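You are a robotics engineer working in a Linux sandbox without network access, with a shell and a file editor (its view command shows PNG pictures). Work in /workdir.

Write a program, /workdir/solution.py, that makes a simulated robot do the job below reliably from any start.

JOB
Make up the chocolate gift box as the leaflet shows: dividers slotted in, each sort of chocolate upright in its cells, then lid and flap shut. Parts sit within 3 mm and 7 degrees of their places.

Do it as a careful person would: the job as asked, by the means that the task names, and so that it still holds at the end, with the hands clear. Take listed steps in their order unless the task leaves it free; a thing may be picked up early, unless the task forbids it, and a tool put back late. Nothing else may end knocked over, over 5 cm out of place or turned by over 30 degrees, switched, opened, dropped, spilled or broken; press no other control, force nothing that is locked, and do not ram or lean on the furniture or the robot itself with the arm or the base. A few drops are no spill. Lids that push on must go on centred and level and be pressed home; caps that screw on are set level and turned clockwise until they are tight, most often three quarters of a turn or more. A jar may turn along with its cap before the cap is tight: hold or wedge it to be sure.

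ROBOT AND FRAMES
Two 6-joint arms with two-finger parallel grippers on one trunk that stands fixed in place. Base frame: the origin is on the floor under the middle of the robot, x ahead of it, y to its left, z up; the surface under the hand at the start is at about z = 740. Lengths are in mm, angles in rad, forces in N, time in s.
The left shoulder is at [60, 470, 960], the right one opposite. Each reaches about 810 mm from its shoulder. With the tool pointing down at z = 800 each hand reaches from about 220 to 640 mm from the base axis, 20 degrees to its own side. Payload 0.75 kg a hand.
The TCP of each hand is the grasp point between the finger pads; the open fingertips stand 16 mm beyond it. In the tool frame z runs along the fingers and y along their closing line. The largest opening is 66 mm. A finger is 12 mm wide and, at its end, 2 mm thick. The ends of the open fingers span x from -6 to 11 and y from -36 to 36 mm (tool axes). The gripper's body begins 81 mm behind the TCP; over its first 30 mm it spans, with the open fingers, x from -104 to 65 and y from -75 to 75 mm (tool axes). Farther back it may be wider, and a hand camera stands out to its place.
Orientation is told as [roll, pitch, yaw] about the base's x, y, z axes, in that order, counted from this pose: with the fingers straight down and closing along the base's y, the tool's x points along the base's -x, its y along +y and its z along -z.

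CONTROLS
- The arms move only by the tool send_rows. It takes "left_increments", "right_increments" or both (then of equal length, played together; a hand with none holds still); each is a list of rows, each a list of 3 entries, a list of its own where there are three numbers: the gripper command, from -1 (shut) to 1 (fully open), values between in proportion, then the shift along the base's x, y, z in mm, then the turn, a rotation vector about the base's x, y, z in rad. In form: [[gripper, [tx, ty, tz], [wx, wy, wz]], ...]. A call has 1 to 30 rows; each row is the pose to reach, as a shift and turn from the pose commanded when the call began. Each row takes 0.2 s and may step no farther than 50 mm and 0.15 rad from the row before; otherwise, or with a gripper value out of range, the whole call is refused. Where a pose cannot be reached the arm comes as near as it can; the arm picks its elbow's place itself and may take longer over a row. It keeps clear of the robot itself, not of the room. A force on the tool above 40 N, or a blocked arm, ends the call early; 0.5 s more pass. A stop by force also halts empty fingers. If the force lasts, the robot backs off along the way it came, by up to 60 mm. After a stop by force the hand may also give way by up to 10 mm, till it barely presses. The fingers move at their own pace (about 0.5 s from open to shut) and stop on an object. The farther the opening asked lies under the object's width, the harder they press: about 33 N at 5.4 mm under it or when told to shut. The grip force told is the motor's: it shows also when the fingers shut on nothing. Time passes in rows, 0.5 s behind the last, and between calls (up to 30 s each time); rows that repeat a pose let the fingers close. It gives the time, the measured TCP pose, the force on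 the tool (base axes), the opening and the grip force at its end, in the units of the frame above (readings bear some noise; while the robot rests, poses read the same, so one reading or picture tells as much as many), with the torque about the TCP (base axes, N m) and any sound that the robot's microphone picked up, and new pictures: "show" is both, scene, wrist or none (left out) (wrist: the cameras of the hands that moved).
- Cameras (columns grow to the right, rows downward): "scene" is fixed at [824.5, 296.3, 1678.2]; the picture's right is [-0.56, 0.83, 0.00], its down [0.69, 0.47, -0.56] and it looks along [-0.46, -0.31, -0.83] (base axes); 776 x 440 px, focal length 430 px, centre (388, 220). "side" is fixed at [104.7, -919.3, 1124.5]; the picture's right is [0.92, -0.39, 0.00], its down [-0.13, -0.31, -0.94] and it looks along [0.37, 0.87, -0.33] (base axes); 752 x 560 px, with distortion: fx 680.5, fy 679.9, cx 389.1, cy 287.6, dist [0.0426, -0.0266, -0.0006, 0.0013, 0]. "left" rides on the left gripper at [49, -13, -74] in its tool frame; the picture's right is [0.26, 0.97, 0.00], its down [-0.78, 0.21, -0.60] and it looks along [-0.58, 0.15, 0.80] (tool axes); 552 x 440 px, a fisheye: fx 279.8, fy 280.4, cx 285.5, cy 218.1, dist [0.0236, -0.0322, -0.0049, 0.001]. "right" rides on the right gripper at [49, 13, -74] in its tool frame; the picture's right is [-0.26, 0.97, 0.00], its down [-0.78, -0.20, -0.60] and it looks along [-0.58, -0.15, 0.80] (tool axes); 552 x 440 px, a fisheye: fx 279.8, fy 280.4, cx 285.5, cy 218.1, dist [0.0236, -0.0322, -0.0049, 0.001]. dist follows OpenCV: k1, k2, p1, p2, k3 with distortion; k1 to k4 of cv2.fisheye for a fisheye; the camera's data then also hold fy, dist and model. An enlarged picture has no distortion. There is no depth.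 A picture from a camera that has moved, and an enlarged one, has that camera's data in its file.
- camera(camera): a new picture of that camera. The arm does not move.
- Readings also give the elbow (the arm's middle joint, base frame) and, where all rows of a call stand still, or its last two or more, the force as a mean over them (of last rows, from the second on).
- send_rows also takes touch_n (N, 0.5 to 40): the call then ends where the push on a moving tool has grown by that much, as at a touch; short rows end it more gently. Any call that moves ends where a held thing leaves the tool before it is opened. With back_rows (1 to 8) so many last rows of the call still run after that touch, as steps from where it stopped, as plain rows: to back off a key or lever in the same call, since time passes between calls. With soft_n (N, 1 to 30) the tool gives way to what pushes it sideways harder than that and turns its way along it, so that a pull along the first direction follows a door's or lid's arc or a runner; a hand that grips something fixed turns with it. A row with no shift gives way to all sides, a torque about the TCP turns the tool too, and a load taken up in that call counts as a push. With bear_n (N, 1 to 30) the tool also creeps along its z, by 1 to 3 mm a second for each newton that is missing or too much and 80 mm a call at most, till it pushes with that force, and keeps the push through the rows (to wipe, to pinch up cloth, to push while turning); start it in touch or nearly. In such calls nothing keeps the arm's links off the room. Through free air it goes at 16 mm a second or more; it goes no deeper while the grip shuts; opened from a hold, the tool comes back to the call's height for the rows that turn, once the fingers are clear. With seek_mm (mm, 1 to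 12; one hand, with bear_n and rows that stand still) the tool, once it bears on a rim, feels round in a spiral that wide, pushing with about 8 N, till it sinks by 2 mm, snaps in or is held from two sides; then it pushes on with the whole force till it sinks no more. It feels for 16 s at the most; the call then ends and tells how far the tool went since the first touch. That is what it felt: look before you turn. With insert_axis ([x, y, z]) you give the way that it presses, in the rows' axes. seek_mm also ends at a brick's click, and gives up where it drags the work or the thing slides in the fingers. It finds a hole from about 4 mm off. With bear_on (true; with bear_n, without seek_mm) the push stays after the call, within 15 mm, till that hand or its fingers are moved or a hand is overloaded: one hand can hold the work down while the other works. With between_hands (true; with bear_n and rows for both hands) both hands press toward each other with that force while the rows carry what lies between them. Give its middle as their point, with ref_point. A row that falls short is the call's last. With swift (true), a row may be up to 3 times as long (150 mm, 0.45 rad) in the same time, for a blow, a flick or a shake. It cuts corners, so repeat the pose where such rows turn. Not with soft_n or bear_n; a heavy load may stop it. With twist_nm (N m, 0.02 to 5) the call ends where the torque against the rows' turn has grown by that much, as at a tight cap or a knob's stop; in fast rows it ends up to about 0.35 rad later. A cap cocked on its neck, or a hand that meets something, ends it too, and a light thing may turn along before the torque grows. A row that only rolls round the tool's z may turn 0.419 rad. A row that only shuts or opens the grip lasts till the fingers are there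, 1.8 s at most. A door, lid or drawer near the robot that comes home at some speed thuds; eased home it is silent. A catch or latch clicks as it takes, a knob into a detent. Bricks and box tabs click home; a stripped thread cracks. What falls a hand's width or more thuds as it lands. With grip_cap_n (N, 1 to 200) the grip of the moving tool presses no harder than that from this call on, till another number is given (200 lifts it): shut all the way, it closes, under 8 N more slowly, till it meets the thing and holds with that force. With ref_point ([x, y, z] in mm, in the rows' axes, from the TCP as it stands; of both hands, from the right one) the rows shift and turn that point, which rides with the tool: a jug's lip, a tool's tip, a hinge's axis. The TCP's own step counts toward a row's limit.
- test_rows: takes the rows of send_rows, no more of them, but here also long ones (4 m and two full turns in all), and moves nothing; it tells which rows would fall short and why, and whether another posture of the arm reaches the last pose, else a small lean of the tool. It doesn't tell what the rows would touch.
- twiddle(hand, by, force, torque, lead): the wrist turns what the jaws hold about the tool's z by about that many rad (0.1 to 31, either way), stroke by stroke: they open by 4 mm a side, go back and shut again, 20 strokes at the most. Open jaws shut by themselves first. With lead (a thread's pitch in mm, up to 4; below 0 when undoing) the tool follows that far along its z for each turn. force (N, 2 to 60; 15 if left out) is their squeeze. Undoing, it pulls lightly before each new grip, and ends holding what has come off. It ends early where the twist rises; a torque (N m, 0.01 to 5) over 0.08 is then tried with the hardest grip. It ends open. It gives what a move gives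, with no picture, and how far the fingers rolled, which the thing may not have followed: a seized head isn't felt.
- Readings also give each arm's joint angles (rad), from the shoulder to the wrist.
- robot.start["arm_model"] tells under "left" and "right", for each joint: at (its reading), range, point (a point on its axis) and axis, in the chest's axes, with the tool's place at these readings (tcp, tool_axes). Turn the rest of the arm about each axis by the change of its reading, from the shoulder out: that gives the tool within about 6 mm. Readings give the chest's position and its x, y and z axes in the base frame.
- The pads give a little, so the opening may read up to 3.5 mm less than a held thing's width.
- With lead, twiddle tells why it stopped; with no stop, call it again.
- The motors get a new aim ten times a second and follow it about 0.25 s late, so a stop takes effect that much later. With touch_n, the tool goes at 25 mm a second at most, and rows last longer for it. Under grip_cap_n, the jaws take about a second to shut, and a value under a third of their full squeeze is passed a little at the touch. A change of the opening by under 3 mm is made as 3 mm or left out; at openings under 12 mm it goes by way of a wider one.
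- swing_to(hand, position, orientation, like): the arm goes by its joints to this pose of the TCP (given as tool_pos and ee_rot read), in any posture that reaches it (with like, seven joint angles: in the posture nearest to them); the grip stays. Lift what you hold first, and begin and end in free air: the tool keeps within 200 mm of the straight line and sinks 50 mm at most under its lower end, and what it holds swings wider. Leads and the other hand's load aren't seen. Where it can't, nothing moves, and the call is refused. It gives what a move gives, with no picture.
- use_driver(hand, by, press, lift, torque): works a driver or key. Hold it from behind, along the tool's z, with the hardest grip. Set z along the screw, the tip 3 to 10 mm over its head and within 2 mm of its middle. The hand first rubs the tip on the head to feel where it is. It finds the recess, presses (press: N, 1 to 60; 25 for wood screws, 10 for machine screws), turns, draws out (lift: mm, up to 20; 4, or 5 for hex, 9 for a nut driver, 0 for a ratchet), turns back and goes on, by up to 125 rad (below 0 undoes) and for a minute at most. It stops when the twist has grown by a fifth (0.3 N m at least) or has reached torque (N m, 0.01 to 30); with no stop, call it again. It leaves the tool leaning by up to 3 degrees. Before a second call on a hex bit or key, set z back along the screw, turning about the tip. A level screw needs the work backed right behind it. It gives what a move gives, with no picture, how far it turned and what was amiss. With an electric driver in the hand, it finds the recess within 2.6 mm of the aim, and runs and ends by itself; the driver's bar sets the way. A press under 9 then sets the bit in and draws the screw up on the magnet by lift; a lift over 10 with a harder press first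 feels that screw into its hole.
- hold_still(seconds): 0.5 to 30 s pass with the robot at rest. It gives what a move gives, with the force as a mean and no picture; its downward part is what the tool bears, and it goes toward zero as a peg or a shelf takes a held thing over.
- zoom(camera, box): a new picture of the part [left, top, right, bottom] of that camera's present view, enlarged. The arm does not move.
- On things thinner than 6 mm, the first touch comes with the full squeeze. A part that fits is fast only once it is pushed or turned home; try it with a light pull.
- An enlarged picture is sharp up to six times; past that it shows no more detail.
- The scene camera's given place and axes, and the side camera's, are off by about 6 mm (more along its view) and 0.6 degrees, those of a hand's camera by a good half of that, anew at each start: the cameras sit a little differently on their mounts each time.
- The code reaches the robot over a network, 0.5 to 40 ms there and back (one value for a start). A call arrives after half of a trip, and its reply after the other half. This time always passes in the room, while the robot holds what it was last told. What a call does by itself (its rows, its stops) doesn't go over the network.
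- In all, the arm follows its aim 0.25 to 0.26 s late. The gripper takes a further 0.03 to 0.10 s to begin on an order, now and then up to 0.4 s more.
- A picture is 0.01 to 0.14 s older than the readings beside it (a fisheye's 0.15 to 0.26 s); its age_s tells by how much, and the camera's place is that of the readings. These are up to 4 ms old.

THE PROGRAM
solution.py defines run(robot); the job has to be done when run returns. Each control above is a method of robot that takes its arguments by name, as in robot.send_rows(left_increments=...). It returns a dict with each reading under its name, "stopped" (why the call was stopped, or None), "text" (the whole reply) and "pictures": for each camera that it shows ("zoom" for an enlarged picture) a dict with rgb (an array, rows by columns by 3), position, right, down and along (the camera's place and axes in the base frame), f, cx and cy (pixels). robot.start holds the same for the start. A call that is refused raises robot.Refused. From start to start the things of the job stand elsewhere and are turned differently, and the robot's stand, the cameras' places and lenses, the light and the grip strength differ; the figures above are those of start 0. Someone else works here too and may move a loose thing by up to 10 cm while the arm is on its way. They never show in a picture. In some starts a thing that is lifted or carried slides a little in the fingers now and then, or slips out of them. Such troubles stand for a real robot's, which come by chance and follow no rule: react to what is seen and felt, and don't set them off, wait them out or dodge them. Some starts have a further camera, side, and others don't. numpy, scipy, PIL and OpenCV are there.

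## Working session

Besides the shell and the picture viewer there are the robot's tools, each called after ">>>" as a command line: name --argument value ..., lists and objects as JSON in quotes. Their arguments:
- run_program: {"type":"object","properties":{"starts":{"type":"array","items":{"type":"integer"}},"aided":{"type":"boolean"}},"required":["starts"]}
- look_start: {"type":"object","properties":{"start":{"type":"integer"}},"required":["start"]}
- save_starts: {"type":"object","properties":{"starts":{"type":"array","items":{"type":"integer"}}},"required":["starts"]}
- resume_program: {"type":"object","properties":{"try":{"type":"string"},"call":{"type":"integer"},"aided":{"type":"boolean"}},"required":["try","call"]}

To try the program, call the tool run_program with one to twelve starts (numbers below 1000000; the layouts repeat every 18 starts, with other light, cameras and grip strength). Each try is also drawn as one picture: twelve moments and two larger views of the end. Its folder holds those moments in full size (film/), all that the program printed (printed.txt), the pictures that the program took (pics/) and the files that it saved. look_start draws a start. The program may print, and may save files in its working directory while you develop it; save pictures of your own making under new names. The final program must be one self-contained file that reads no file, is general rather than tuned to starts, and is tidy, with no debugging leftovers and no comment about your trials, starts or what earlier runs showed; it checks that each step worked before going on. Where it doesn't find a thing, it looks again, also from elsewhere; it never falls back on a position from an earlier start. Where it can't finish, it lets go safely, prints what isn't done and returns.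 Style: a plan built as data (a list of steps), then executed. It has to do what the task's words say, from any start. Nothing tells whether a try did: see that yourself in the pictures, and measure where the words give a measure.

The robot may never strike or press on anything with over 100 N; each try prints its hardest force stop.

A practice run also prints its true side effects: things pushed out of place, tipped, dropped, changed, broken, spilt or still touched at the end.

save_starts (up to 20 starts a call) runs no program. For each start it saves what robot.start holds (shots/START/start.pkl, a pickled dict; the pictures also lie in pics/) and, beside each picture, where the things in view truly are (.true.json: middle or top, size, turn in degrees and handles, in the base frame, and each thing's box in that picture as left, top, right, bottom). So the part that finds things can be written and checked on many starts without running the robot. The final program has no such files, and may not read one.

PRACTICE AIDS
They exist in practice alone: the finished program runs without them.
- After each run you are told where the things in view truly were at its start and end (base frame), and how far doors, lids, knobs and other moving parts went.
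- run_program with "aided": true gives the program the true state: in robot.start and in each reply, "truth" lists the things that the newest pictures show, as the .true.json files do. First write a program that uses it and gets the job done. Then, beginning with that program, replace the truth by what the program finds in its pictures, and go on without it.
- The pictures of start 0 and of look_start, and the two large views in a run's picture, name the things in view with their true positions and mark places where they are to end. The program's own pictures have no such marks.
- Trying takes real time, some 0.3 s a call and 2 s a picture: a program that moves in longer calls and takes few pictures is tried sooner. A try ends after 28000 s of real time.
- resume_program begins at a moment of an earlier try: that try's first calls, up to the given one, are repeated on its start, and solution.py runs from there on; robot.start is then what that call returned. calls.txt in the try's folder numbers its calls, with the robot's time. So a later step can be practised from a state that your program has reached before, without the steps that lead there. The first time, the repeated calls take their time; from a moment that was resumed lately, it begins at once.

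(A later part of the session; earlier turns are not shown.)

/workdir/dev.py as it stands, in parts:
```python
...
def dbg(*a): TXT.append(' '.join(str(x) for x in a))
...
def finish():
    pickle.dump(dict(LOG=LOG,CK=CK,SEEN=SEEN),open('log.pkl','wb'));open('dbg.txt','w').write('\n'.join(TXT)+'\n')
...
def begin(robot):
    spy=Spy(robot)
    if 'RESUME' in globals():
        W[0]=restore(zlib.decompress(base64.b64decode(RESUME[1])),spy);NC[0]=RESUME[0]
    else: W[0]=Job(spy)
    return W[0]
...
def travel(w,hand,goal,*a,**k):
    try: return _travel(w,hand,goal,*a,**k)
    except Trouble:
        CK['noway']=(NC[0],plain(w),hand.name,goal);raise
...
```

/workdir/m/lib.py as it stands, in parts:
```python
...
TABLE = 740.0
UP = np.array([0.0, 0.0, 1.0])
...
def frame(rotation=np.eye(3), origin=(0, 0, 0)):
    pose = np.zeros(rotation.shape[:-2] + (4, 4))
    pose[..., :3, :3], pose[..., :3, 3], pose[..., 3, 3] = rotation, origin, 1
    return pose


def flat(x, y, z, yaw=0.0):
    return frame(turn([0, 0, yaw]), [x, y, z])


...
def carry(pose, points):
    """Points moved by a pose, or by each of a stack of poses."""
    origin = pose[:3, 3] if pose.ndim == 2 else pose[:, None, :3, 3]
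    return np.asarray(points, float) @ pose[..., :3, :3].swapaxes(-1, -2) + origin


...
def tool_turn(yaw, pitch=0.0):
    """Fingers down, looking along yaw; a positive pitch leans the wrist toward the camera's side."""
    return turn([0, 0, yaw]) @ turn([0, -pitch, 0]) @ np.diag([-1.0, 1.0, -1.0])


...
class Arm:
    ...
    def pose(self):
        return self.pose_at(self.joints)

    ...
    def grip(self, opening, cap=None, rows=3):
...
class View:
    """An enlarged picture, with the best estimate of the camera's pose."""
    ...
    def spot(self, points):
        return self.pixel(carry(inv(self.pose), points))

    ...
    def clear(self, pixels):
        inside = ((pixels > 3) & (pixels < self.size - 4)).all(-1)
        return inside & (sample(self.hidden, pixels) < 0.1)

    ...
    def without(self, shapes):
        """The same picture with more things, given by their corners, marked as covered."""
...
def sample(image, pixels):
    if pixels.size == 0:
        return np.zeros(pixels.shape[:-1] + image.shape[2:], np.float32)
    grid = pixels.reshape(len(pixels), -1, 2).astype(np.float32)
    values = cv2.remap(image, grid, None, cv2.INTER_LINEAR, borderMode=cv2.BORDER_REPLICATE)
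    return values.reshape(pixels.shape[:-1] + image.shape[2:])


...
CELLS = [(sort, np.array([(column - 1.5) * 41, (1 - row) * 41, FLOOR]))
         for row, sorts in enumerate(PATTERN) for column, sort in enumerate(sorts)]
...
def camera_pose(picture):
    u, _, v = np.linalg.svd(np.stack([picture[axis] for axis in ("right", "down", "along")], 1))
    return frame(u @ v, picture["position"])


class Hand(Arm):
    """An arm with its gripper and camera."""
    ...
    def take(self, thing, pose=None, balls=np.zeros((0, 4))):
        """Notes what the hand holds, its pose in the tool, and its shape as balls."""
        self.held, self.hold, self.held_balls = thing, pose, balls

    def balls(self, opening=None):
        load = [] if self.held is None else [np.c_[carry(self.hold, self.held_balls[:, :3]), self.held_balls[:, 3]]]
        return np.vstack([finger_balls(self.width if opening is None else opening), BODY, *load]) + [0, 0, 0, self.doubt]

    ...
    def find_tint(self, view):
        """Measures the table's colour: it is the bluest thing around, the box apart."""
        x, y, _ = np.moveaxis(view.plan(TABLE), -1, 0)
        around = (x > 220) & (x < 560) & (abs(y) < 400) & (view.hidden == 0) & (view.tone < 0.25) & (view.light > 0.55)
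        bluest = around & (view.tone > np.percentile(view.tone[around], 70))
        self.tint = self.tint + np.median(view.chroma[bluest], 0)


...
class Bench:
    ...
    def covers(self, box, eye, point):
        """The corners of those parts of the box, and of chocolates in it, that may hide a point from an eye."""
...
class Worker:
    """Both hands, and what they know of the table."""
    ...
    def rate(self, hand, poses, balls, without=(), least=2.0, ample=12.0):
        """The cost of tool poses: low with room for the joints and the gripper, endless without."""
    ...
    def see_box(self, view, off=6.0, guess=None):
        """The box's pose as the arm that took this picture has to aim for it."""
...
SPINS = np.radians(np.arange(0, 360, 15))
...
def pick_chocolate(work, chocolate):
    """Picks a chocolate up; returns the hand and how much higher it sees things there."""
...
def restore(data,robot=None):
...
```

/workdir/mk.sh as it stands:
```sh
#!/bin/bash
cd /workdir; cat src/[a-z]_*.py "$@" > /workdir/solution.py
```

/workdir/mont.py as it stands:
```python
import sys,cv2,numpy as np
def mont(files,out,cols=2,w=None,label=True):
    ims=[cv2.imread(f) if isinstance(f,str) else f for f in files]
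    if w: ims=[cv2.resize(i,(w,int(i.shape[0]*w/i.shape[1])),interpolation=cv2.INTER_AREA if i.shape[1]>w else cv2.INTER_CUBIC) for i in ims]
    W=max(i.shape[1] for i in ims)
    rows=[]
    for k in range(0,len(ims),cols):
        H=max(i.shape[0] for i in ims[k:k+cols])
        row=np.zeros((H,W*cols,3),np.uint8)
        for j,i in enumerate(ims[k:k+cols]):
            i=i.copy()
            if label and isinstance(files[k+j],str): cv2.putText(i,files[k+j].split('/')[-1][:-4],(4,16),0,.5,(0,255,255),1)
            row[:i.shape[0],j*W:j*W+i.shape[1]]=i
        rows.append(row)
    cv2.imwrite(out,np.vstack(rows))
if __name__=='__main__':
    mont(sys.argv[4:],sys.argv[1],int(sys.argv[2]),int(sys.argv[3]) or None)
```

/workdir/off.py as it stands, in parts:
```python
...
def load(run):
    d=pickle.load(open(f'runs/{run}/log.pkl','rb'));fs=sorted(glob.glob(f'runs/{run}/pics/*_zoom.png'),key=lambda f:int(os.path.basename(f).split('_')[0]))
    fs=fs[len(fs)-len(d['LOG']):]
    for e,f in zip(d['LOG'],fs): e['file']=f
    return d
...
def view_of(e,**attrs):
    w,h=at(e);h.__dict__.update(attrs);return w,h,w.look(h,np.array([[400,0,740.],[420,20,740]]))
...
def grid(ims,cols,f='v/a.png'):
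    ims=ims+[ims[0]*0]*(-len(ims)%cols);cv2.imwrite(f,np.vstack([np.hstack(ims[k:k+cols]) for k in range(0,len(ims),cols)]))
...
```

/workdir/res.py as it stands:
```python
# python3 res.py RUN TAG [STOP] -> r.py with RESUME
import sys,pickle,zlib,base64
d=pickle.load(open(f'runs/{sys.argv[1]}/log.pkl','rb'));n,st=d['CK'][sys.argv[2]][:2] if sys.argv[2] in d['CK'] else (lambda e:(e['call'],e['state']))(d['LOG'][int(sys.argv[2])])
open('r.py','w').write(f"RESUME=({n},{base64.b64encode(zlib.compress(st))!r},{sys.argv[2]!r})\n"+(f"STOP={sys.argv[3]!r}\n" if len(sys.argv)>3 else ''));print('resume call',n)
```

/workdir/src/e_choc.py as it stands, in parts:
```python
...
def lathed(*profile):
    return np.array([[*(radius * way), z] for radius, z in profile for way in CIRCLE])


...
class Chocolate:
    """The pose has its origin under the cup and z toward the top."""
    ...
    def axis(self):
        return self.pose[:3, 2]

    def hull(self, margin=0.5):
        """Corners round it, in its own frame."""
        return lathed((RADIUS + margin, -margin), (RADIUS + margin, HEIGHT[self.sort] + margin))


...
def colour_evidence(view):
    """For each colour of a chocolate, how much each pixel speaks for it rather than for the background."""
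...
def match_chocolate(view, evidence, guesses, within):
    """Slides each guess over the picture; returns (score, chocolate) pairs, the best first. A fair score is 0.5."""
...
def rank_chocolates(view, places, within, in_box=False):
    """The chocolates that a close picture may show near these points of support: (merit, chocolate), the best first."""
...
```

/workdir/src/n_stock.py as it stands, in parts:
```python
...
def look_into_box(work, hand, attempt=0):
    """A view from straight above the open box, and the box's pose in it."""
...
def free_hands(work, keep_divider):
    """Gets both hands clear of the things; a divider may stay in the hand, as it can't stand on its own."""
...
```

View /workdir/v/a.png

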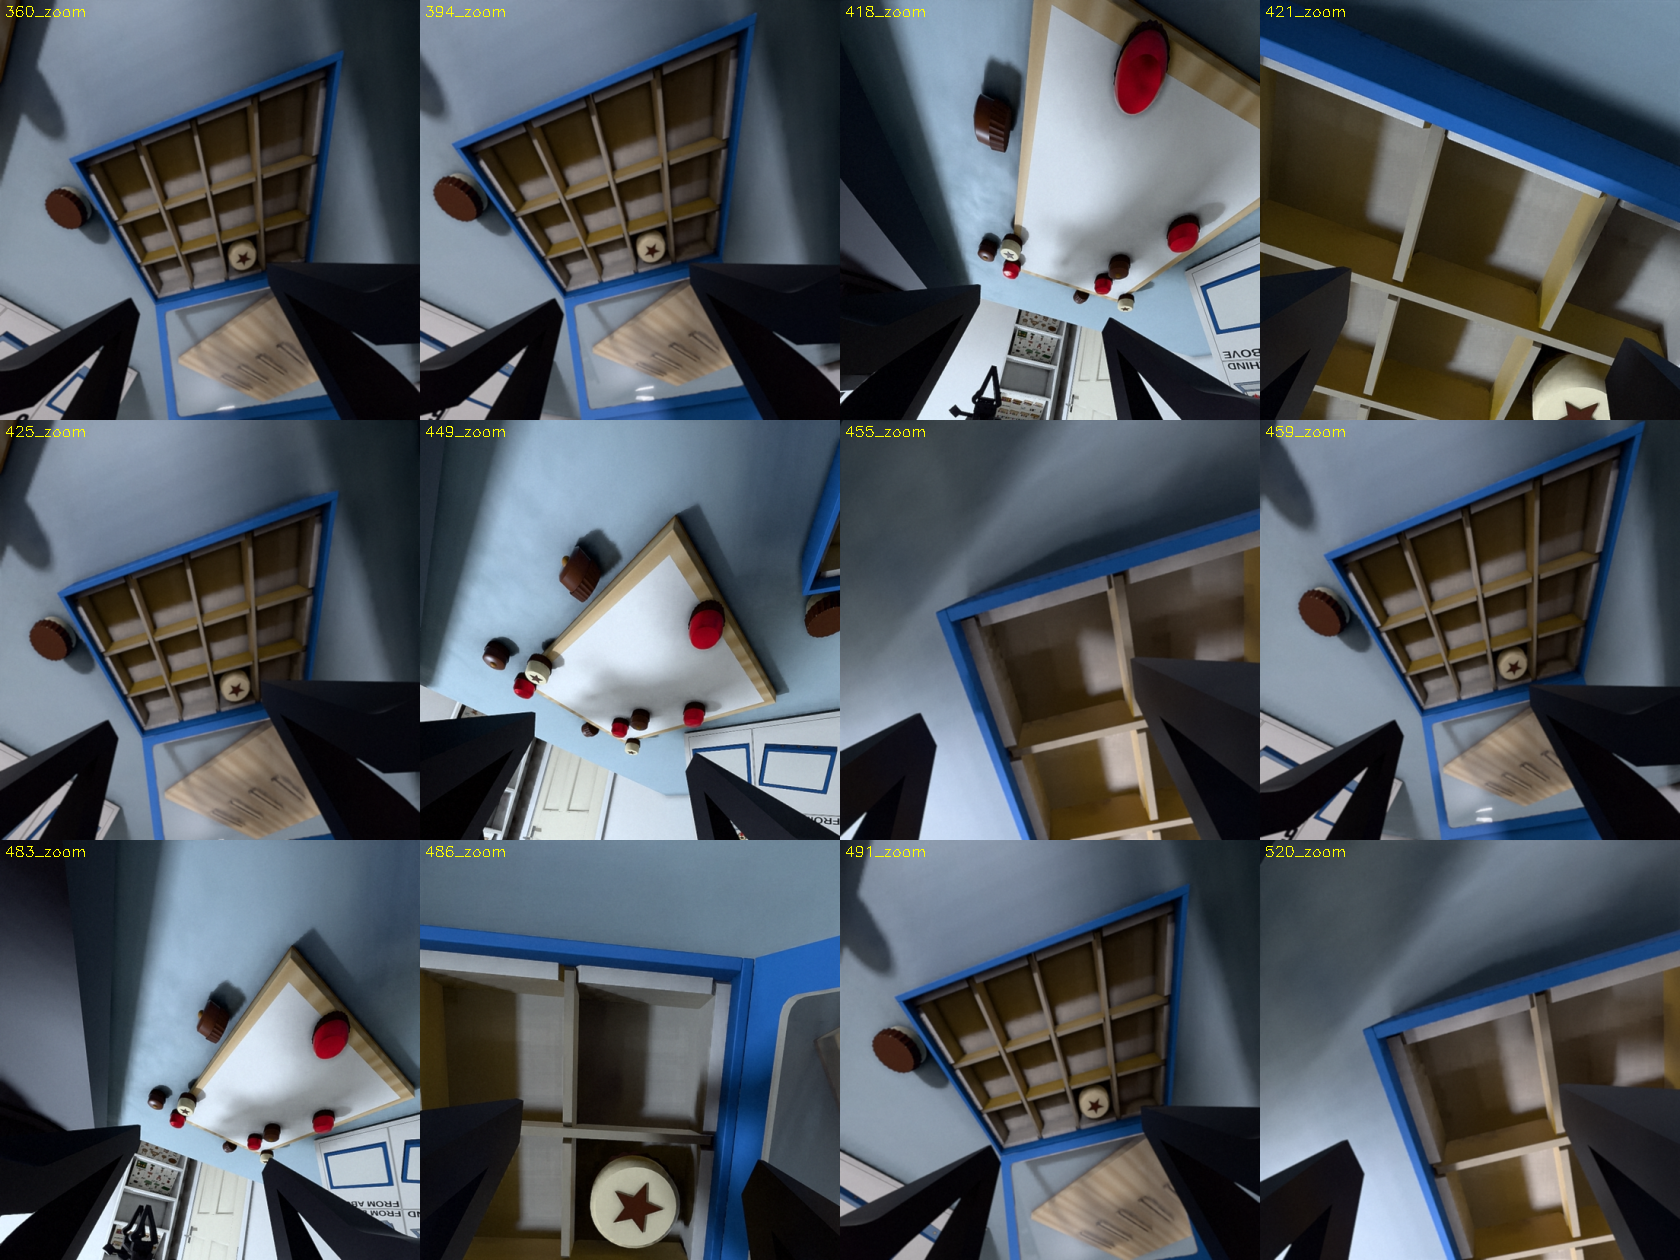

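```bash
cd /workdir && P=runs/040_start224/pics; L=$(ls $P/*_zoom.png | sort -V | tail -12); python3 mont.py v/a.png 4 420 $L; cat runs/040_start224/printed.txt | head -3; cat src/i_survey.py | grep -n dbg; grep -n "dbg" src/*.py | cut -c1-220
```

```text
pack chocolate 10: the left arm stopped: stopped in row 7 (left hand): the held thing left the tool; the commanded pose is now the measured one
pack chocolate 12: no loose chocolate is in sight
pack chocolate 12: no loose chocolate is in sight
39:    dbg("   boards", [(round(score, 2), pose[:2, 3], round(np.degrees(yaw_of(pose)))) for score, pose in boards.values()])
src/h_worker.py:174:        dbg('      box', [(e.agreeing(p), e.expected) for e, p in zip(found, place(x))], x * [1, 1, 1, 57, 57, 57]) if BOXLOG else 0
src/i_survey.py:39:    dbg("   boards", [(round(score, 2), pose[:2, 3], round(np.degrees(yaw_of(pose)))) for score, pose in boards.values()])
src/k_div.py:96:    dbg("   share", round(share, 2), len(fits))
src/k_div.py:137:        dbg("   miss", np.r_[miss, height], six_of(hand.hold @ frame(tool_turn(0)))*[1,1,1,57,57,57], hand.width)
src/l_pack.py:195:    dbg("   hold", (inv(hand.pose) @ found.pose)[:3, 3] - hand.hold[:3, 3], np.degrees([lean_of(hand.hold), lean_of(inv(hand.pose) @ found.pose)]), round(share, 2), len(fits))
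src/l_pack.py:212:        dbg("   see", chocolate.sort, chocolate.middle, chocolate.axis, rise[2], round(cost, 1), tool is not None and (hand.name, np.degrees(lean_of(hold)).round(), opening, askew(hold)))
src/l_pack.py:231:    dbg("   spot", hand.name, pose[:3, 3], pose[:3, 2])
src/l_pack.py:278:    dbg("   cell", six_of(inv(box @ levelled(place, FLOOR)) @ hand.pose @ hand.hold) * [1, 1, 1, 57, 57, 57], hand.width, 'yaw', round(np.degrees(yaw_of(place))))
src/l_pack.py:292:    dbg("   placed", cell, sort, offset, round(share, 2), round(face_score(view, evidence, found), 2), truth_near(work.left, found.middle))
src/m_lid.py:33:    dbg("   lid", [round(s, 2) for _, s in fits], np.round(shares, 2)[::3] * 100, round(sticks_out, 2), bench.lid, bench.flap, bench.box[:2, 3])
src/m_lid.py:59:    dbg("   stroke", hand.name, round(cost, 1), stroke[0, :3, 2], stroke[0, :3, 0], stroke[0, :3, 3])
src/m_lid.py:113:        dbg("   flap", press, hand.clicked)
src/n_stock.py:24:                dbg("   stray", cell, found.sort, found.axis, found.middle - floor)
```

View /workdir/v/a.png

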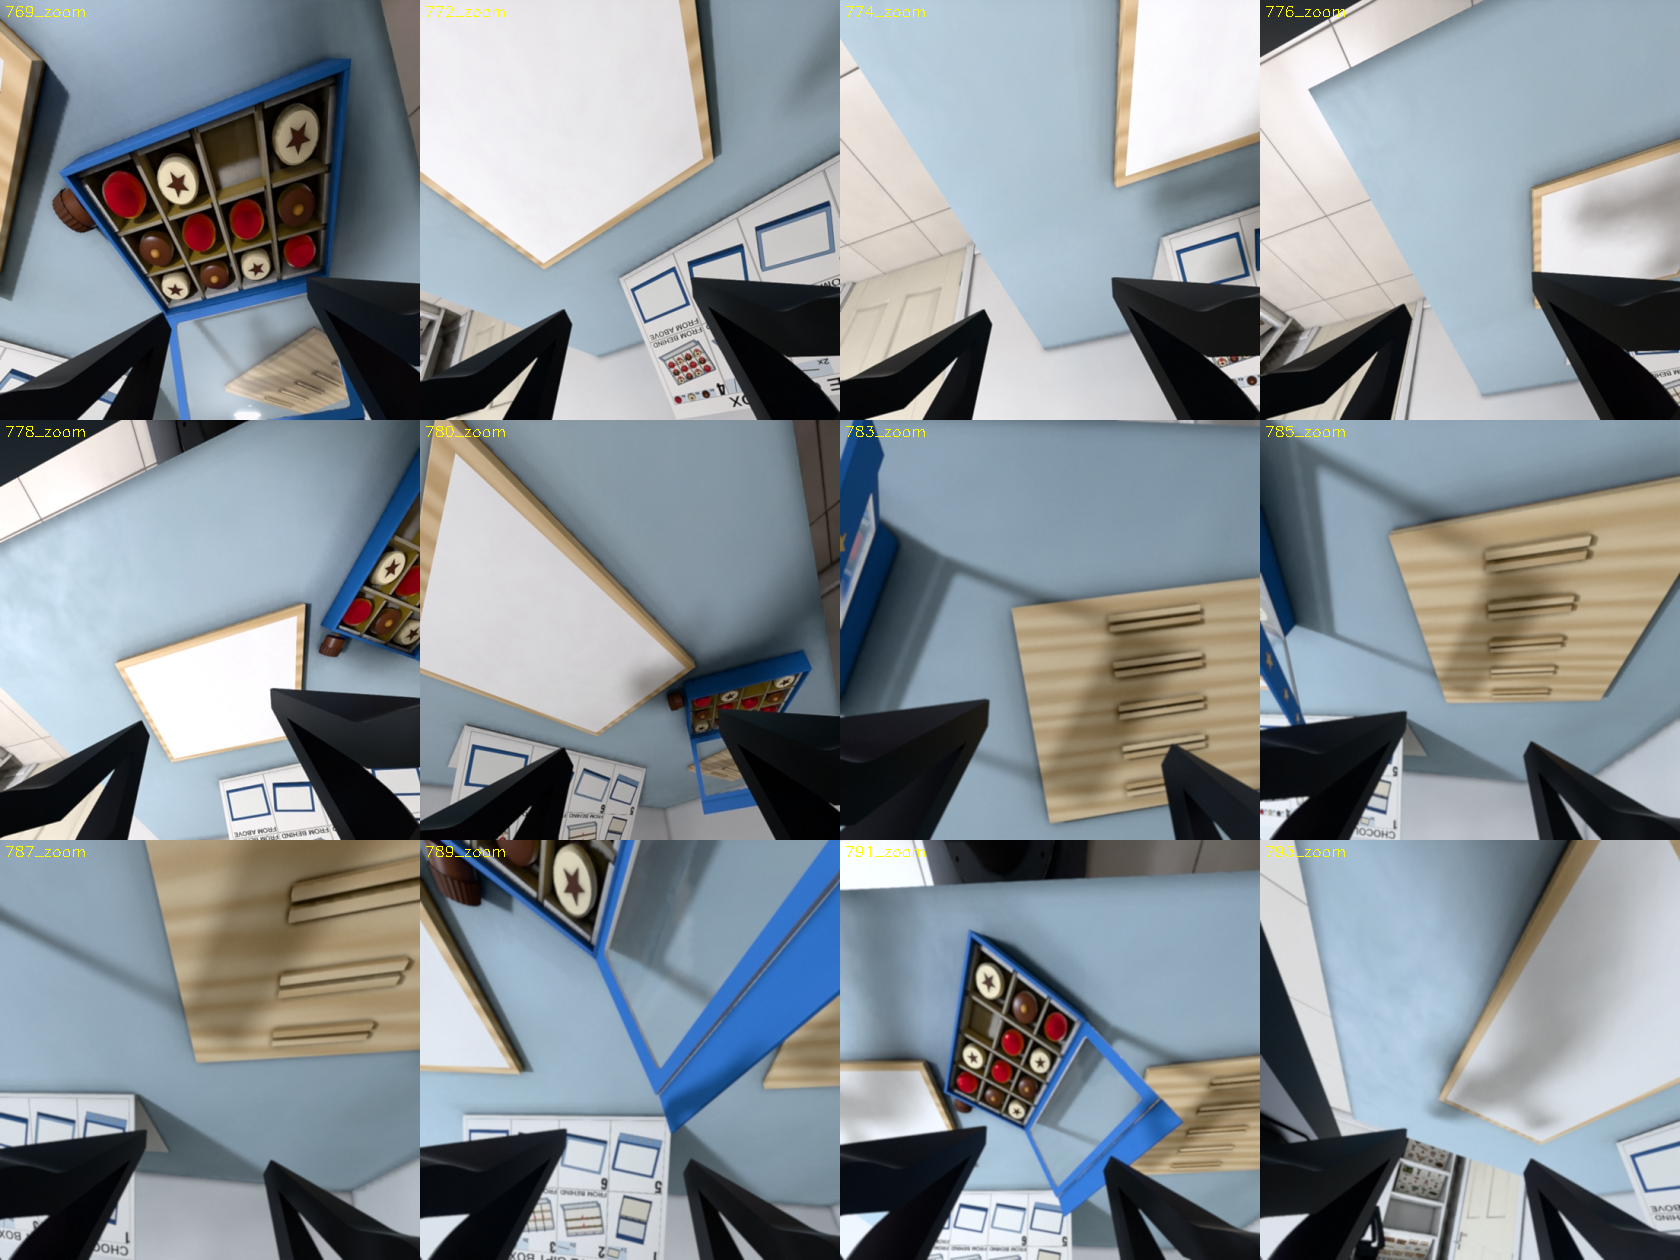

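```bash
cd /workdir && cat > t80.py <<'E'
exec(open('off.py').read())
import json
def raw(run,n,tint=np.zeros(2)):
    j=json.load(open(f'runs/{run}/pics/{n:03d}_zoom.json'));j['rgb']=cv2.imread(f'runs/{run}/pics/{n:03d}_zoom.png')[...,::-1]
    return View(j,camera_pose({k:np.array(j[k]) for k in('right','down','along','position')}),tint)
class H: tint=np.zeros(2)
if __name__=='__main__':
    for n in (11,14,16,22,26,30):
        h=H();v=raw('040_start217',n);Hand.find_tint(h,v);print(n,v.pose[:3,3],(h.tint*100).round())
E
python3 t80.py
```

```text
11 [ 365.1  129.2 1046.2] [-18.  13.]
14 [ 321.8  158.3 1027.7] [-18.  13.]
16 [414.1  87.6 971.3] [-18.  12.]
22 [ 347.3  -50.5 1003.2] [-12.  12.]
26 [400.7  37.5 976.9] [-10.  10.]
30 [ 308.7 -102.2  949.8] [-12.  13.]
```

```bash
cd /workdir && cat > t81.py <<'E'
from t80 import *
w=Worker.__new__(Worker);w.bench=Bench(box=flat(322,67,TABLE,np.radians(-28)),seated=list(range(5)));w.hands=()
ims=[]
for n in (360,394,425,459,491):
    v=raw('040_start217',n,np.array([-.12,.12]));box=w.see_box(v,14,guess=flat(322,67,TABLE,np.radians(-28)));w.bench.packed={}
    out=[]
    for cell,(_,place) in enumerate(CELLS):
        floor=carry(box,place);vv=v.without(w.bench.covers(box,v.pose[:3,3],floor+12*UP))
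        r=rank_chocolates(vv,[floor],8,True)
        if r and r[0][0]>1:
            c=r[0][1];px=v.spot(carry(c.pose,lathed((6,12),(10,12))));
            out.append((cell,c.sort,round(c.axis[2]),round(r[0][0],2),round(match_chocolate(vv,colour_evidence(vv),[c],1)[0][0],2),round(float(np.median(sample(v.ruddy,px))),2),round(float(np.median(sample(v.yellow,px))),2)))
    print(n,out)
    if n<400: ims+=[bgr(v)]+[cv2.applyColorMap((np.clip(x,0,1)*255).astype(np.uint8),cv2.COLORMAP_TURBO) for x in(v.ruddy,colour_evidence(v)['cocoa'])]
grid([cv2.resize(i,(520,520)) for i in ims],3)
E
python3 t81.py
```

```text
360 [(0, 'nut', 0, np.float32(1.94), np.float32(0.71), 0.33, 0.39), (1, 'star', 1, np.float32(2.71), np.float32(0.28), 0.18, 0.32), (4, 'nut', 0, np.float32(1.89), np.float32(0.34), 0.29, 0.47), (8, 'nut', 0, np.float32(2.34), np.float32(0.42), 0.31, 0.7)]
394 [(0, 'nut', 0, np.float32(2.03), np.float32(0.32), 0.29, 0.32), (1, 'star', 1, np.float32(2.68), np.float32(0.36), 0.17, 0.3), (4, 'star', 0, np.float32(1.94), np.float32(0.19), 0.31, 0.61), (8, 'nut', 0, np.float32(2.31), np.float32(0.34), 0.31, 0.72)]
425 [(0, 'nut', 0, np.float32(1.73), np.float32(0.22), 0.34, 0.48), (1, 'star', 1, np.float32(2.75), np.float32(0.35), 0.18, 0.31), (4, 'nut', 0, np.float32(1.67), np.float32(0.1), 0.32, 0.59), (8, 'nut', 0, np.float32(2.6), np.float32(0.37), 0.3, 0.74)]
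459 [(0, 'nut', 0, np.float32(2.05), np.float32(0.57), 0.33, 0.4), (1, 'star', 1, np.float32(2.71), np.float32(0.31), 0.18, 0.32), (4, 'nut', 0, np.float32(1.82), np.float32(0.32), 0.28, 0.41), (8, 'nut', 0, np.float32(2.25), np.float32(0.47), 0.31, 0.69)]
491 [(0, 'foil', -1, np.float64(2.18), np.float32(0.38), 0.3, 0.36), (1, 'star', 1, np.float32(2.81), np.float32(0.31), 0.18, 0.3), (4, 'nut', 0, np.float32(1.36), np.float32(0.15), 0.3, 0.6), (8, 'nut', 0, np.float32(2.04), np.float32(0.36), 0.31, 0.74)]
```

View /workdir/v/a.png

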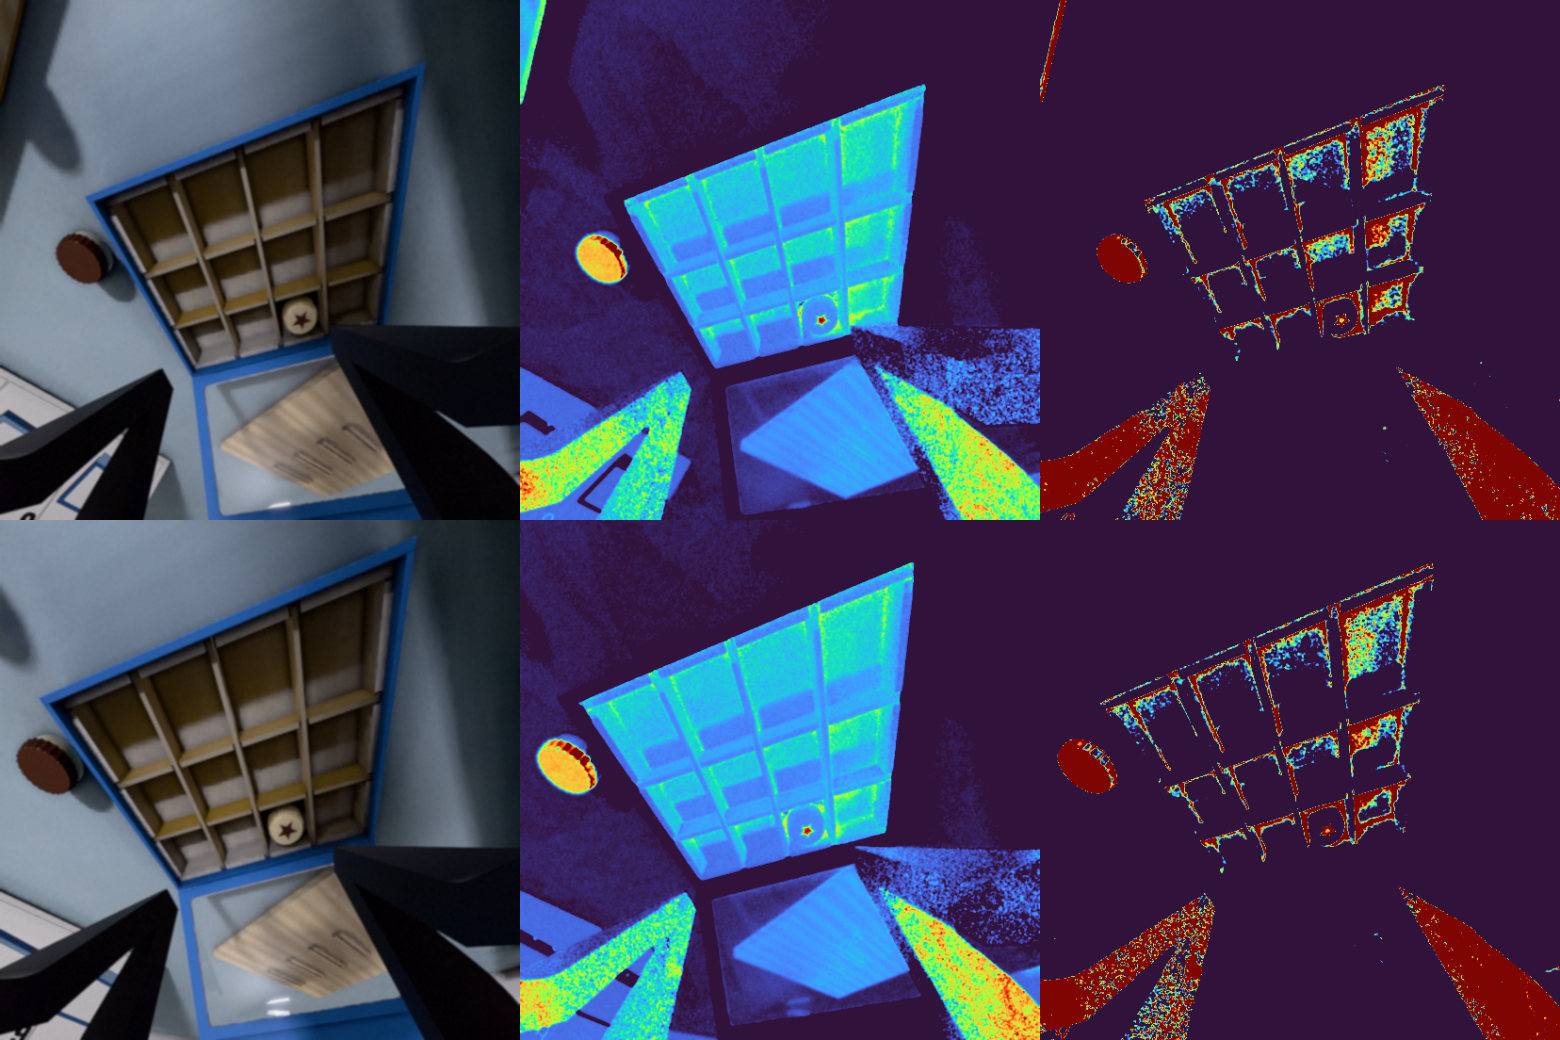

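```bash
cd /workdir && cat > t82.py <<'E'
exec(open('off.py').read())
from collections import defaultdict
def deep(view,each):
    inside=np.zeros(view.hidden.shape,np.uint8);cv2.fillConvexPoly(inside,cv2.convexHull(view.spot(carry(each.pose,each.hull(-2))).astype(np.int32)),1)
    vals=view.ruddy[(inside>0)&(view.hidden==0)]
    return np.percentile(vals,[50,80,95,98]) if len(vals)>0.5*inside.sum() and len(vals)>50 else None
for run in sorted(glob.glob('runs/03[3789]_*')):
    run=run[5:]
    try: d=load(run)
    except Exception as e: continue
    R=defaultdict(list)
    es=[e for e in d['LOG'] if 'check_cell' in e['stack'] or 'look_into_box' in e['stack']]
    for e in es[::2]+es[-1:]:
        w,h,v=view_of(e)
        try: box=w.see_box(v)
        except Trouble: continue
        last=w.bench.filled[-1:] if w.bench.filled else None
        for cell,(sort,place) in enumerate(CELLS):
            c=Chocolate(sort,box@flat(*place));vv=v.without(w.bench.covers(box,v.pose[:3,3],c.middle))
            if not v.clear(v.spot(carry(c.pose,c.hull()))).all(): continue
            x=deep(vv,c)
            if x is None: continue
            if cell in w.bench.packed: R[sort].append(x)
            elif last is not None and cell not in last: R['empty'].append(x)
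    print(run,' '.join(f"{k}{len(x)} {(100*(np.max(x,0) if k=='empty' else np.min(x,0))).astype(int)}" for k,x in sorted(R.items())),flush=True)
E
timeout 550 python3 t82.py
```

```text
033_start37 foil27 [219 381 398 401] nut12 [55 59 61 61] star21 [ 3 15 54 62]
033_start40 foil13 [318 354 372 379] nut11 [52 61 62 63] star21 [14 18 50 54]
033_start43 foil48 [171 304 376 383] nut63 [39 55 60 60] star45 [ 7 17 37 39]
033_start44 foil18 [311 354 371 374] nut15 [55 62 64 65] star19 [14 19 54 59]
033_start46 foil12 [305 345 360 364] nut12 [57 68 70 71] star18 [15 20 43 62]
033_start47 foil14 [309 355 377 385] nut10 [57 64 68 69] star8 [14 19 60 69]
037_start38 foil18 [308 339 355 362] nut12 [62 66 71 72] star13 [14 18 51 74]
037_start39 foil14 [308 347 369 376] nut11 [60 66 68 68] star12 [14 19 54 64]
037_start42 foil12 [333 367 388 399] nut13 [51 55 57 57] star14 [ 3 15 35 51]
037_start45 foil18 [320 357 369 373] nut20 [58 66 70 71] star11 [16 18 72 79]
037_start51 foil10 [306 354 374 379] nut12 [53 61 64 65] star14 [14 17 36 55]
037_start52 
038_start49 foil13 [333 365 380 383] nut12 [58 64 65 66] star15 [14 20 48 61]
038_start50 foil11 [315 364 378 384] nut14 [53 61 62 63] star14 [14 18 52 64]
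038_start58 foil13 [311 348 365 367] nut11 [56 64 66 66] star16 [14 17 53 66]
038_start62 foil17 [320 348 358 363] nut12 [58 63 66 66] star16 [16 18 44 62]
038_start63 foil14 [314 338 371 379] nut15 [57 63 65 66] star13 [14 17 41 60]
038_start70 foil21 [316 348 356 358] nut20 [19 70 78 80] star12 [15 19 59 78]
039_start54 empty15 [22 24 25 26] foil14 [294 361 377 382] nut13 [58 63 64 64] star14 [14 19 56 68]
039_start55 empty21 [30 35 38 39] foil18 [302 341 360 364] nut12 [64 71 75 76] star12 [15 21 41 65]
039_start61 empty20 [26 28 34 37] foil11 [304 339 363 369] nut12 [60 69 71 72] star9 [14 19 67 75]
039_start64 empty21 [26 29 34 39] foil17 [281 357 372 377] nut11 [61 70 72 73] star19 [14 21 64 65]
039_start65 empty14 [21 23 27 29] foil12 [326 363 383 389] nut14 [53 60 62 62] star11 [13 20 59 62]
039_start88 empty19 [35 41 52 60] foil15 [308 340 362 366] nut12 [62 68 73 76] star15 [15 20 72 79]
```

```bash
cd /workdir && grep -H '!!' runs/03[2-9]_*/dbg.txt | sed 's/runs.//;s/.dbg.txt:!! Trouble//;s/the commanded pose is now the measured one//' | cut -c1-230; cat src/n_stock.py | sed -n 1,30p; ls runs/039_start61/pics | tail -2
```

```text
032_start0("the divider isn't in the hand as it should be") ['seat_divider', 'insert_divider', 'see_held_divider'] call 80 pic 26
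032_start0("the box isn't where it was") ['seat_divider', 'insert_divider', 'see_held_divider', 'see_box'] call 92 pic 29
032_start0("the divider doesn't go into its slots") ['seat_divider', 'insert_divider'] call 220 pic 80
032_start0('no loose chocolate is in sight') ['pack_chocolate'] call 622 pic 169
032_start0('no loose chocolate is in sight') ['pack_chocolate'] call 642 pic 178
032_start12("the divider doesn't go into its slots") ['seat_divider', 'insert_divider'] call 146 pic 57
032_start17('no short divider is within reach') ['seat_divider', 'pick_divider', 'choose_divider_grip'] call 194 pic 59
032_start17('no short divider is within reach') ['seat_divider', 'pick_divider', 'choose_divider_grip'] call 218 pic 68
032_start17('no short divider is within reach') ['seat_divider', 'pick_divider', 'choose_divider_grip'] call 241 pic 77
032_start17('no short divider is within reach') ['seat_divider', 'pick_divider', 'choose_divider_grip'] call 264 pic 86
032_start17('the left arm stopped: stopped in row 5 (left hand): the held thing left the tool; ') ['pack_chocolate', 'settle_cell', 'pinch_to_middle', 'f', 'grip', 'play'] call 473 pic 132
032_start17('the left arm stopped: stopped in row 7 (left hand): the held thing left the tool; ') ['pack_chocolate', 'settle_cell', 'pinch_to_middle', 'f', 'grip', 'play'] call 574 pic 154
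032_start17("a chocolate doesn't come to stand in its cell") ['pack_chocolate'] call 751 pic 189
032_start17("a chocolate doesn't come to stand in its cell") ['pack_chocolate'] call 855 pic 212
032_start17("a chocolate doesn't come to stand in its cell") ['pack_chocolate'] call 959 pic 235
032_start17("a chocolate doesn't come to stand in its cell") ['pack_chocolate'] call 1062 pic 258
032_start17("a chocolate doesn't come to stand in its cell") ['pack_chocolate'] call 1167 pic 281
032_start5("the looks at a chocolate don't agree") ['pack_chocolate', 'pick_chocolate'] call 485 pic 123
032_start5('no hand can grip the nut chocolate') ['pack_chocolate', 'pick_chocolate'] call 521 pic 135
032_start5('no hand can grip the nut chocolate') ['pack_chocolate', 'pick_chocolate'] call 542 pic 144
033_start37("the nut chocolate isn't where it was") ['pack_chocolate', 'pick_chocolate', 'see_chocolate'] call 380 pic 111
033_start37("the foil chocolate doesn't stand in its cell") ['pack_chocolate', 'settle_cell'] call 445 pic 129
033_start37('no hand can grip the foil chocolate') ['pack_chocolate', 'pick_chocolate'] call 473 pic 141
033_start37('no hand can grip the foil chocolate') ['pack_chocolate', 'pick_chocolate'] call 552 pic 161
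033_start37("the nut chocolate isn't where it was") ['pack_chocolate', 'pick_chocolate', 'see_chocolate'] call 599 pic 176
033_start37("the star chocolate isn't where it was") ['pack_chocolate', 'pick_chocolate', 'see_chocolate'] call 645 pic 191
033_start37("the nut chocolate isn't where it was") ['pack_chocolate', 'pick_chocolate', 'see_chocolate'] call 720 pic 210
033_start37('no hand can grip the foil chocolate') ['pack_chocolate', 'pick_chocolate'] call 787 pic 229
033_start40('no hand can grip the nut chocolate') ['pack_chocolate', 'pick_chocolate'] call 342 pic 110
033_start40('no hand can grip the nut chocolate') ['pack_chocolate', 'pick_chocolate'] call 550 pic 155
033_start40("the nut chocolate isn't where it was") ['pack_chocolate', 'pick_chocolate', 'see_chocolate'] call 583 pic 168
033_start40('no hand can grip the nut chocolate') ['pack_chocolate', 'pick_chocolate'] call 611 pic 180
033_start40('no hand can grip the nut chocolate') ['pack_chocolate', 'pick_chocolate'] call 637 pic 192
033_start40('no hand can grip the nut chocolate') ['pack_chocolate', 'pick_chocolate'] call 664 pic 204
033_start43('no loose chocolate is in sight') ['pack_chocolate'] call 525 pic 139
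033_start43('no loose chocolate is in sight') ['pack_chocolate'] call 609 pic 159
033_start43('no loose chocolate is in sight') ['pack_chocolate'] call 636 pic 171
033_start43('the right hand finds no place to look from') ['inspect_box', 'viewpoint'] call 784 pic 203
033_start43("the star chocolate can't be centred") ['inspect_box', 'settle_cell'] call 895 pic 227
033_start43("the star chocolate can't be centred") ['inspect_box', 'settle_cell'] call 1016 pic 251
033_start43('the right arm stopped: out of reach') ['inspect_box', 'travel', 'travel', 'follow', 'follow', 'play'] call 1068 pic 267
033_start43('the left arm stopped: out of reach') ['take_stock', 'free_hands', 'park', 'travel', 'travel', 'follow', 'follow', 'play'] call 1069 pic 267
033_start44('no hand can grip the nut chocolate') ['pack_chocolate', 'pick_chocolate'] call 492 pic 130
033_start44('no hand can grip the nut chocolate') ['pack_chocolate', 'pick_chocolate'] call 562 pic 149
033_start44('no hand can grip the nut chocolate') ['pack_chocolate', 'pick_chocolate'] call 596 pic 162
033_start44('no hand can grip the nut chocolate') ['pack_chocolate', 'pick_chocolate'] call 629 pic 175
033_start44("the star chocolate isn't where it was") ['pack_chocolate', 'pick_chocolate', 'see_chocolate'] call 658 pic 188
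033_start44('no hand can grip the nut chocolate') ['pack_chocolate', 'pick_chocolate'] call 691 pic 201
033_start46('no long divider is within reach') ['seat_divider', 'pick_divider', 'choose_divider_grip'] call 120 pic 41
033_start46('the fingers closed on something thicker than a divider') ['seat_divider', 'pick_divider'] call 272 pic 87
033_start47("the box isn't where it was") ['draw_box_near', 'carry_box', 'see_box'] call 59 pic 23
033_start47('the left arm stopped: stopped in row 4 (left hand): the force on the tool passed its limit at 41 N (the readings are from after the stop); ') ['seat_divider', 'pick_divider', 'f', 'settle', 'move', 'follow', 'follow',
035_start44('no grip on the foil chocolate can be found') ['pack_chocolate', 'pick_chocolate'] call 572 pic 4
035_start44("the star chocolate isn't where it was") ['pack_chocolate', 'pick_chocolate', 'see_chocolate'] call 603 pic 17
035_start44("the star chocolate isn't where it was") ['pack_chocolate', 'pick_chocolate', 'see_chocolate'] call 634 pic 30
035_start44("the star chocolate isn't where it was") ['pack_chocolate', 'pick_chocolate', 'see_chocolate'] call 665 pic 43
035_start44("the star chocolate isn't where it was") ['pack_chocolate', 'pick_chocolate', 'see_chocolate'] call 697 pic 56
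035_start44("the star chocolate isn't where it was") ['pack_chocolate', 'pick_chocolate', 'see_chocolate'] call 727 pic 69
036_start44('the right arm stopped: stopped in row 11 (right hand): the held thing left the tool; ') ['pack_chocolate', 'set_on_spot', 'travel', 'travel', 'follow', 'follow', 'play'] call 581 pic 5
037_start38('the left arm stopped: stopped in row 6 (left hand): the held thing left the tool; ') ['draw_box_near', 'carry_box', 'move', 'follow', 'follow', 'play'] call 65 pic 23
037_start38("the nut chocolate isn't where it was") ['pack_chocolate', 'pick_chocolate', 'see_chocolate'] call 461 pic 133
037_start39("the nut chocolate isn't where it was") ['pack_chocolate', 'pick_chocolate', 'see_chocolate'] call 445 pic 119
037_start45('the right arm stopped: stopped in row 7 (right hand): the held thing left the tool; ') ['pack_chocolate', 'pick_chocolate', 'move', 'follow', 'follow', 'play'] call 452 pic 123
037_start45("a chocolate doesn't come to stand in its cell") ['pack_chocolate'] call 635 pic 161
037_start45("a chocolate doesn't come to stand in its cell") ['pack_chocolate'] call 755 pic 190
037_start51('the right arm stopped: stopped in row 10 (right hand): the held thing left the tool; ') ['pack_chocolate', 'set_in_cell', 'travel', 'travel', 'follow', 'follow', 'play'] call 484 pic 133
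037_start52('the left arm stopped: out of reach') ['seat_divider', 'insert_divider', 'travel', 'travel', 'follow', 'follow', 'play'] call 144 pic 50
037_start52('the left arm stopped: out of reach') ['seat_divider', 'insert_divider', 'travel', 'travel', 'follow', 'follow', 'play'] call 156 pic 52
037_start52('the left arm stopped: out of reach') ['seat_divider', 'insert_divider', 'travel', 'travel', 'follow', 'follow', 'play'] call 168 pic 54
037_start52('the left arm stopped: out of reach') ['seat_divider', 'insert_divider', 'travel', 'travel', 'follow', 'follow', 'play'] call 180 pic 56
037_start52('the left arm stopped: out of reach') ['seat_divider', 'insert_divider', 'travel', 'travel', 'follow', 'follow', 'play'] call 192 pic 58
037_start52('the left arm stopped: out of reach') ['seat_divider', 'insert_divider', 'travel', 'travel', 'follow', 'follow', 'play'] call 204 pic 60
038_start62("the box isn't where it was") ['shut_lid', 'begin_stroke', 'see_box'] call 597 pic 148
038_start70("the star chocolate doesn't stand in its cell") ['pack_chocolate', 'settle_cell', 'check_cell'] call 589 pic 143
038_start70("the star chocolate doesn't stand in its cell") ['pack_chocolate', 'settle_cell', 'check_cell'] call 657 pic 161
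038_start70('no loose chocolate is in sight') ['pack_chocolate'] call 685 pic 173
038_start70('no loose chocolate is in sight') ['pack_chocolate'] call 713 pic 185
038_start70('no loose chocolate is in sight') ['pack_chocolate'] call 741 pic 197
038_start70('no loose chocolate is in sight') ['pack_chocolate'] call 769 pic 209
039_start61('the right arm stopped: stopped in row 11 (right hand): the held thing left the tool; ') ['pack_chocolate', 'set_in_cell', 'travel', 'travel', 'follow', 'follow', 'play'] call 588 pic 146
039_start65('no loose chocolate is in sight') ['pack_chocolate'] call 612 pic 152


# ------------------------------------------------------------------ taking stock

def look_into_box(work, hand, attempt=0):
    """A view from straight above the open box, and the box's pose in it."""
    box, (dx, dy) = work.bench.box, sidestep(attempt) / 2
    work.park(work.other(hand))
    hand.opening = OPEN
    work.travel(hand, work.viewpoint(hand, carry(box, [dx, dy + 10, 20]), 215, 0.12, yaw_of(box) + np.pi / 2 + dy / 50))
    view = work.look_at_box(hand)
    return view, work.see_box(view, 10)


def review_cells(work, view, box):
    """Notes anew which cells are filled as they should be; returns the chocolates that have strayed into others."""
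    bench, strays = work.bench, []
    for cell, (_, place) in enumerate(CELLS):
        note_cell(bench, cell, see_in_cell(work, view, box, cell))
        if cell not in bench.packed:
            floor = carry(box, place)
            found = identify(view.without(bench.covers(box, view.pose[:3, 3], floor + 12 * UP)), [floor], 8, in_box=True)
            if found is not None:
                dbg("   stray", cell, found.sort, found.axis, found.middle - floor)
                strays.append(Chocolate(found.sort, bench.box @ inv(box) @ found.pose))
    return strays


def inspect_box(work):
    """Checks every chocolate once more, and sets right what is amiss."""
731_zoom.json
731_zoom.png
```

```bash
cd /workdir && cat > t83.py <<'E'
exec(open('off.py').read())
for run,call in (('036_start44',581),('037_start38',65),('037_start45',452),('037_start51',484),('039_start61',588)):
    d=pickle.load(open(f'runs/{run}/log.pkl','rb'))
    for k,v in d['CK'].items():
        if k.startswith('fail') and v[0]==call:
            w=restore(v[1]);h=[h for h in w.hands if h.held is not None][0]
            e=[e for e in d['LOG'] if e['call']<call][-1];w0=restore(e['state']);h0=getattr(w0,h.name)
            print(run,h.name,'from',h0.pose[:3,3],'t',e['time'],'stop at',h.pose[:3,3],'in box frame',carry(inv(w.bench.box),h.pose[:3,3]),h.width)
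E
python3 t83.py; grep -n -B3 -A3 "^3[01][0-9] " runs/040_start217/calls.txt | sed -n 1,24p | tr '\n' ';'
```

```text
036_start44 right from [409.   -9.4 800.5] t 1066.7 stop at [416.4 -88.5 811.8] in box frame [ 148.2 -101.6   71.8] 14.7
037_start38 left from [402.3 203.5 810.6] t 158.3 stop at [403.4 201.8 832.3] in box frame [ 15.8 -62.4  92.3] 0.0
037_start45 right from [ 549.4 -269.6  832.8] t 902.4 stop at [ 563.4 -264.9  818.8] in box frame [ 340.4 -294.3   78.8] 8.8
037_start51 right from [ 377.7 -201.1  818.2] t 949.3 stop at [ 388.  -117.8  852. ] in box frame [ 134.9 -111.1  112. ] 0.0
039_start61 right from [ 398.7 -262.   819.2] t 1153.6 stop at [ 384.7 -121.6  849.7] in box frame [101.2 -98.7 109.7] 0.0
297-297 544.2 s send_rows;298-298 546.2 s send_rows;299-299 546.2 s zoom;300:300 554.2 s send_rows;301:301 556.2 s send_rows;302:302 562.1 s send_rows;303:303 562.2 s zoom;304:304 565.1 s send_rows;305:305 566.8 s send_rows;306:306 568.2 s send_rows;307:307 569.5 s send_rows;308:308 570.9 s send_rows;309:309 573.2 s send_rows;310:310 575.3 s send_rows;311:311 575.4 s zoom;312:312 579.3 s send_rows;313:313 580.0 s swing_to;314:314 586.2 s send_rows;315:315 592.8 s send_rows;316:316 593.5 s send_rows;317:317 593.5 s zoom;318:318 600.0 s send_rows;319:319 600.1 s zoom;320-320 604.5 s send_rows;
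```

```bash
cd /workdir && python3 res.py 039_start61 choc4 && cat > e20.py <<'E'
def run(robot):
    w=begin(robot);b=w.bench;rng=np.random.default_rng(1)
    try:
        for k in range(8):
            try:
                c=min(b.chocolates,key=lambda e:-round(e.axis[2])+norm(e.middle-b.box[:3,3])/1000)
                hand,rise=pick_chocolate(w,c)
                p=carry(b.box,[rng.uniform(-70,70),rng.uniform(-55,35),0])
                opts=frame(np.array([tool_turn(y,-.1) for y in SPINS]),p+rng.uniform(72,90)*UP)
                w.travel(hand,opts[w.rate(hand,opts,hand.balls()).argmin()])
                hand.grip(50);hand.take(None)
                v,box=look_into_box(w,w.right)
                T=w.right.robot.last['truth'];B=[t for t in T if 'box' in t['name']][0];P=flat(*B['centre'][:2],TABLE,np.radians(B['yaw']))
                dbg('DROP',c.sort,carry(inv(b.box),p)[:2],[(t['name'][:3],carry(inv(P),t['centre']).round().tolist(),t['tilt']) for t in T if t['name'].endswith('chocolate') and (t['tilt']>5 or t['centre'][2]>760) and norm(np.subtract(t['centre'],B['centre']))<130])
            except Trouble as t:
                dbg('!!',t);free_hands(w,False)
                if c in b.chocolates: b.chocolates.remove(c)
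    finally: finish()
E
./mk.sh dev.py e20.py r.py
```

```text
resume call 341
```

>>> resume_program --try "039_start61" --call 341 --aided true

```text
start 61: the program crashed; ended at 633 s after 0 calls; force stops 0; side effects: none; picture: runs/041_start61/film.png
truly, at the start (base frame, mm): chocolate gift box middle [411.0, 27.0, 757.0], turned -92.0 degrees; long divider middle [539.0, 335.0, 766.0], turned -66.0 degrees; long divider middle [501.0, 318.0, 766.0], turned -66.0 degrees; short divider middle [463.0, 301.0, 766.0], turned -66.0 degrees; short divider middle [424.0, 284.0, 766.0], turned -66.0 degrees; short divider middle [386.0, 267.0, 766.0], turned -66.0 degrees; foiled chocolate middle [531.0, -444.0, 754.0], turned 176.0 degrees; star chocolate middle [366.0, -371.0, 767.0], turned 128.0 degrees; nut chocolate middle [355.0, -286.0, 767.0], turned -92.0 degrees; star chocolate middle [488.0, -63.0, 752.0], turned -157.0 degrees; nut chocolate middle [559.0, -180.0, 767.0], turned 143.0 degrees; foiled chocolate middle [314.0, -336.0, 753.0], turned 82.0 degrees; foiled chocolate middle [596.0, -358.0, 753.0], turned -90.0 degrees; nut chocolate middle [520.0, -357.0, 767.0], turned 107.0 degrees; star chocolate middle [458.0, -298.0, 767.0], turned -93.0 degrees; nut chocolate middle [413.0, -217.0, 767.0], turned -102.0 degrees
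truly, at the end (base frame, mm): 
Traceback (most recent call last):
  File "solution.py", line 2439, in run
    w=begin(robot);b=w.bench;rng=np.random.default_rng(1)
  File "solution.py", line 2398, in begin
    W[0]=restore(zlib.decompress(base64.b64decode(RESUME[1])),spy);NC[0]=RESUME[0]
         ~~~~~~~^^^^^^^^^^^^^^^^^^^^^^^^^^^^^^^^^^^^^^^^^^^^^^^^^^
  File "solution.py", line 2363, in restore
    st=U(io.BytesIO(data)).load();w=Job.__new__(Job);w.bench=Bench(**st['bench']);w.__dict__.update(st['rest']);hs=[]
                                    ^^^
NameError: name 'Job' is not defined
```

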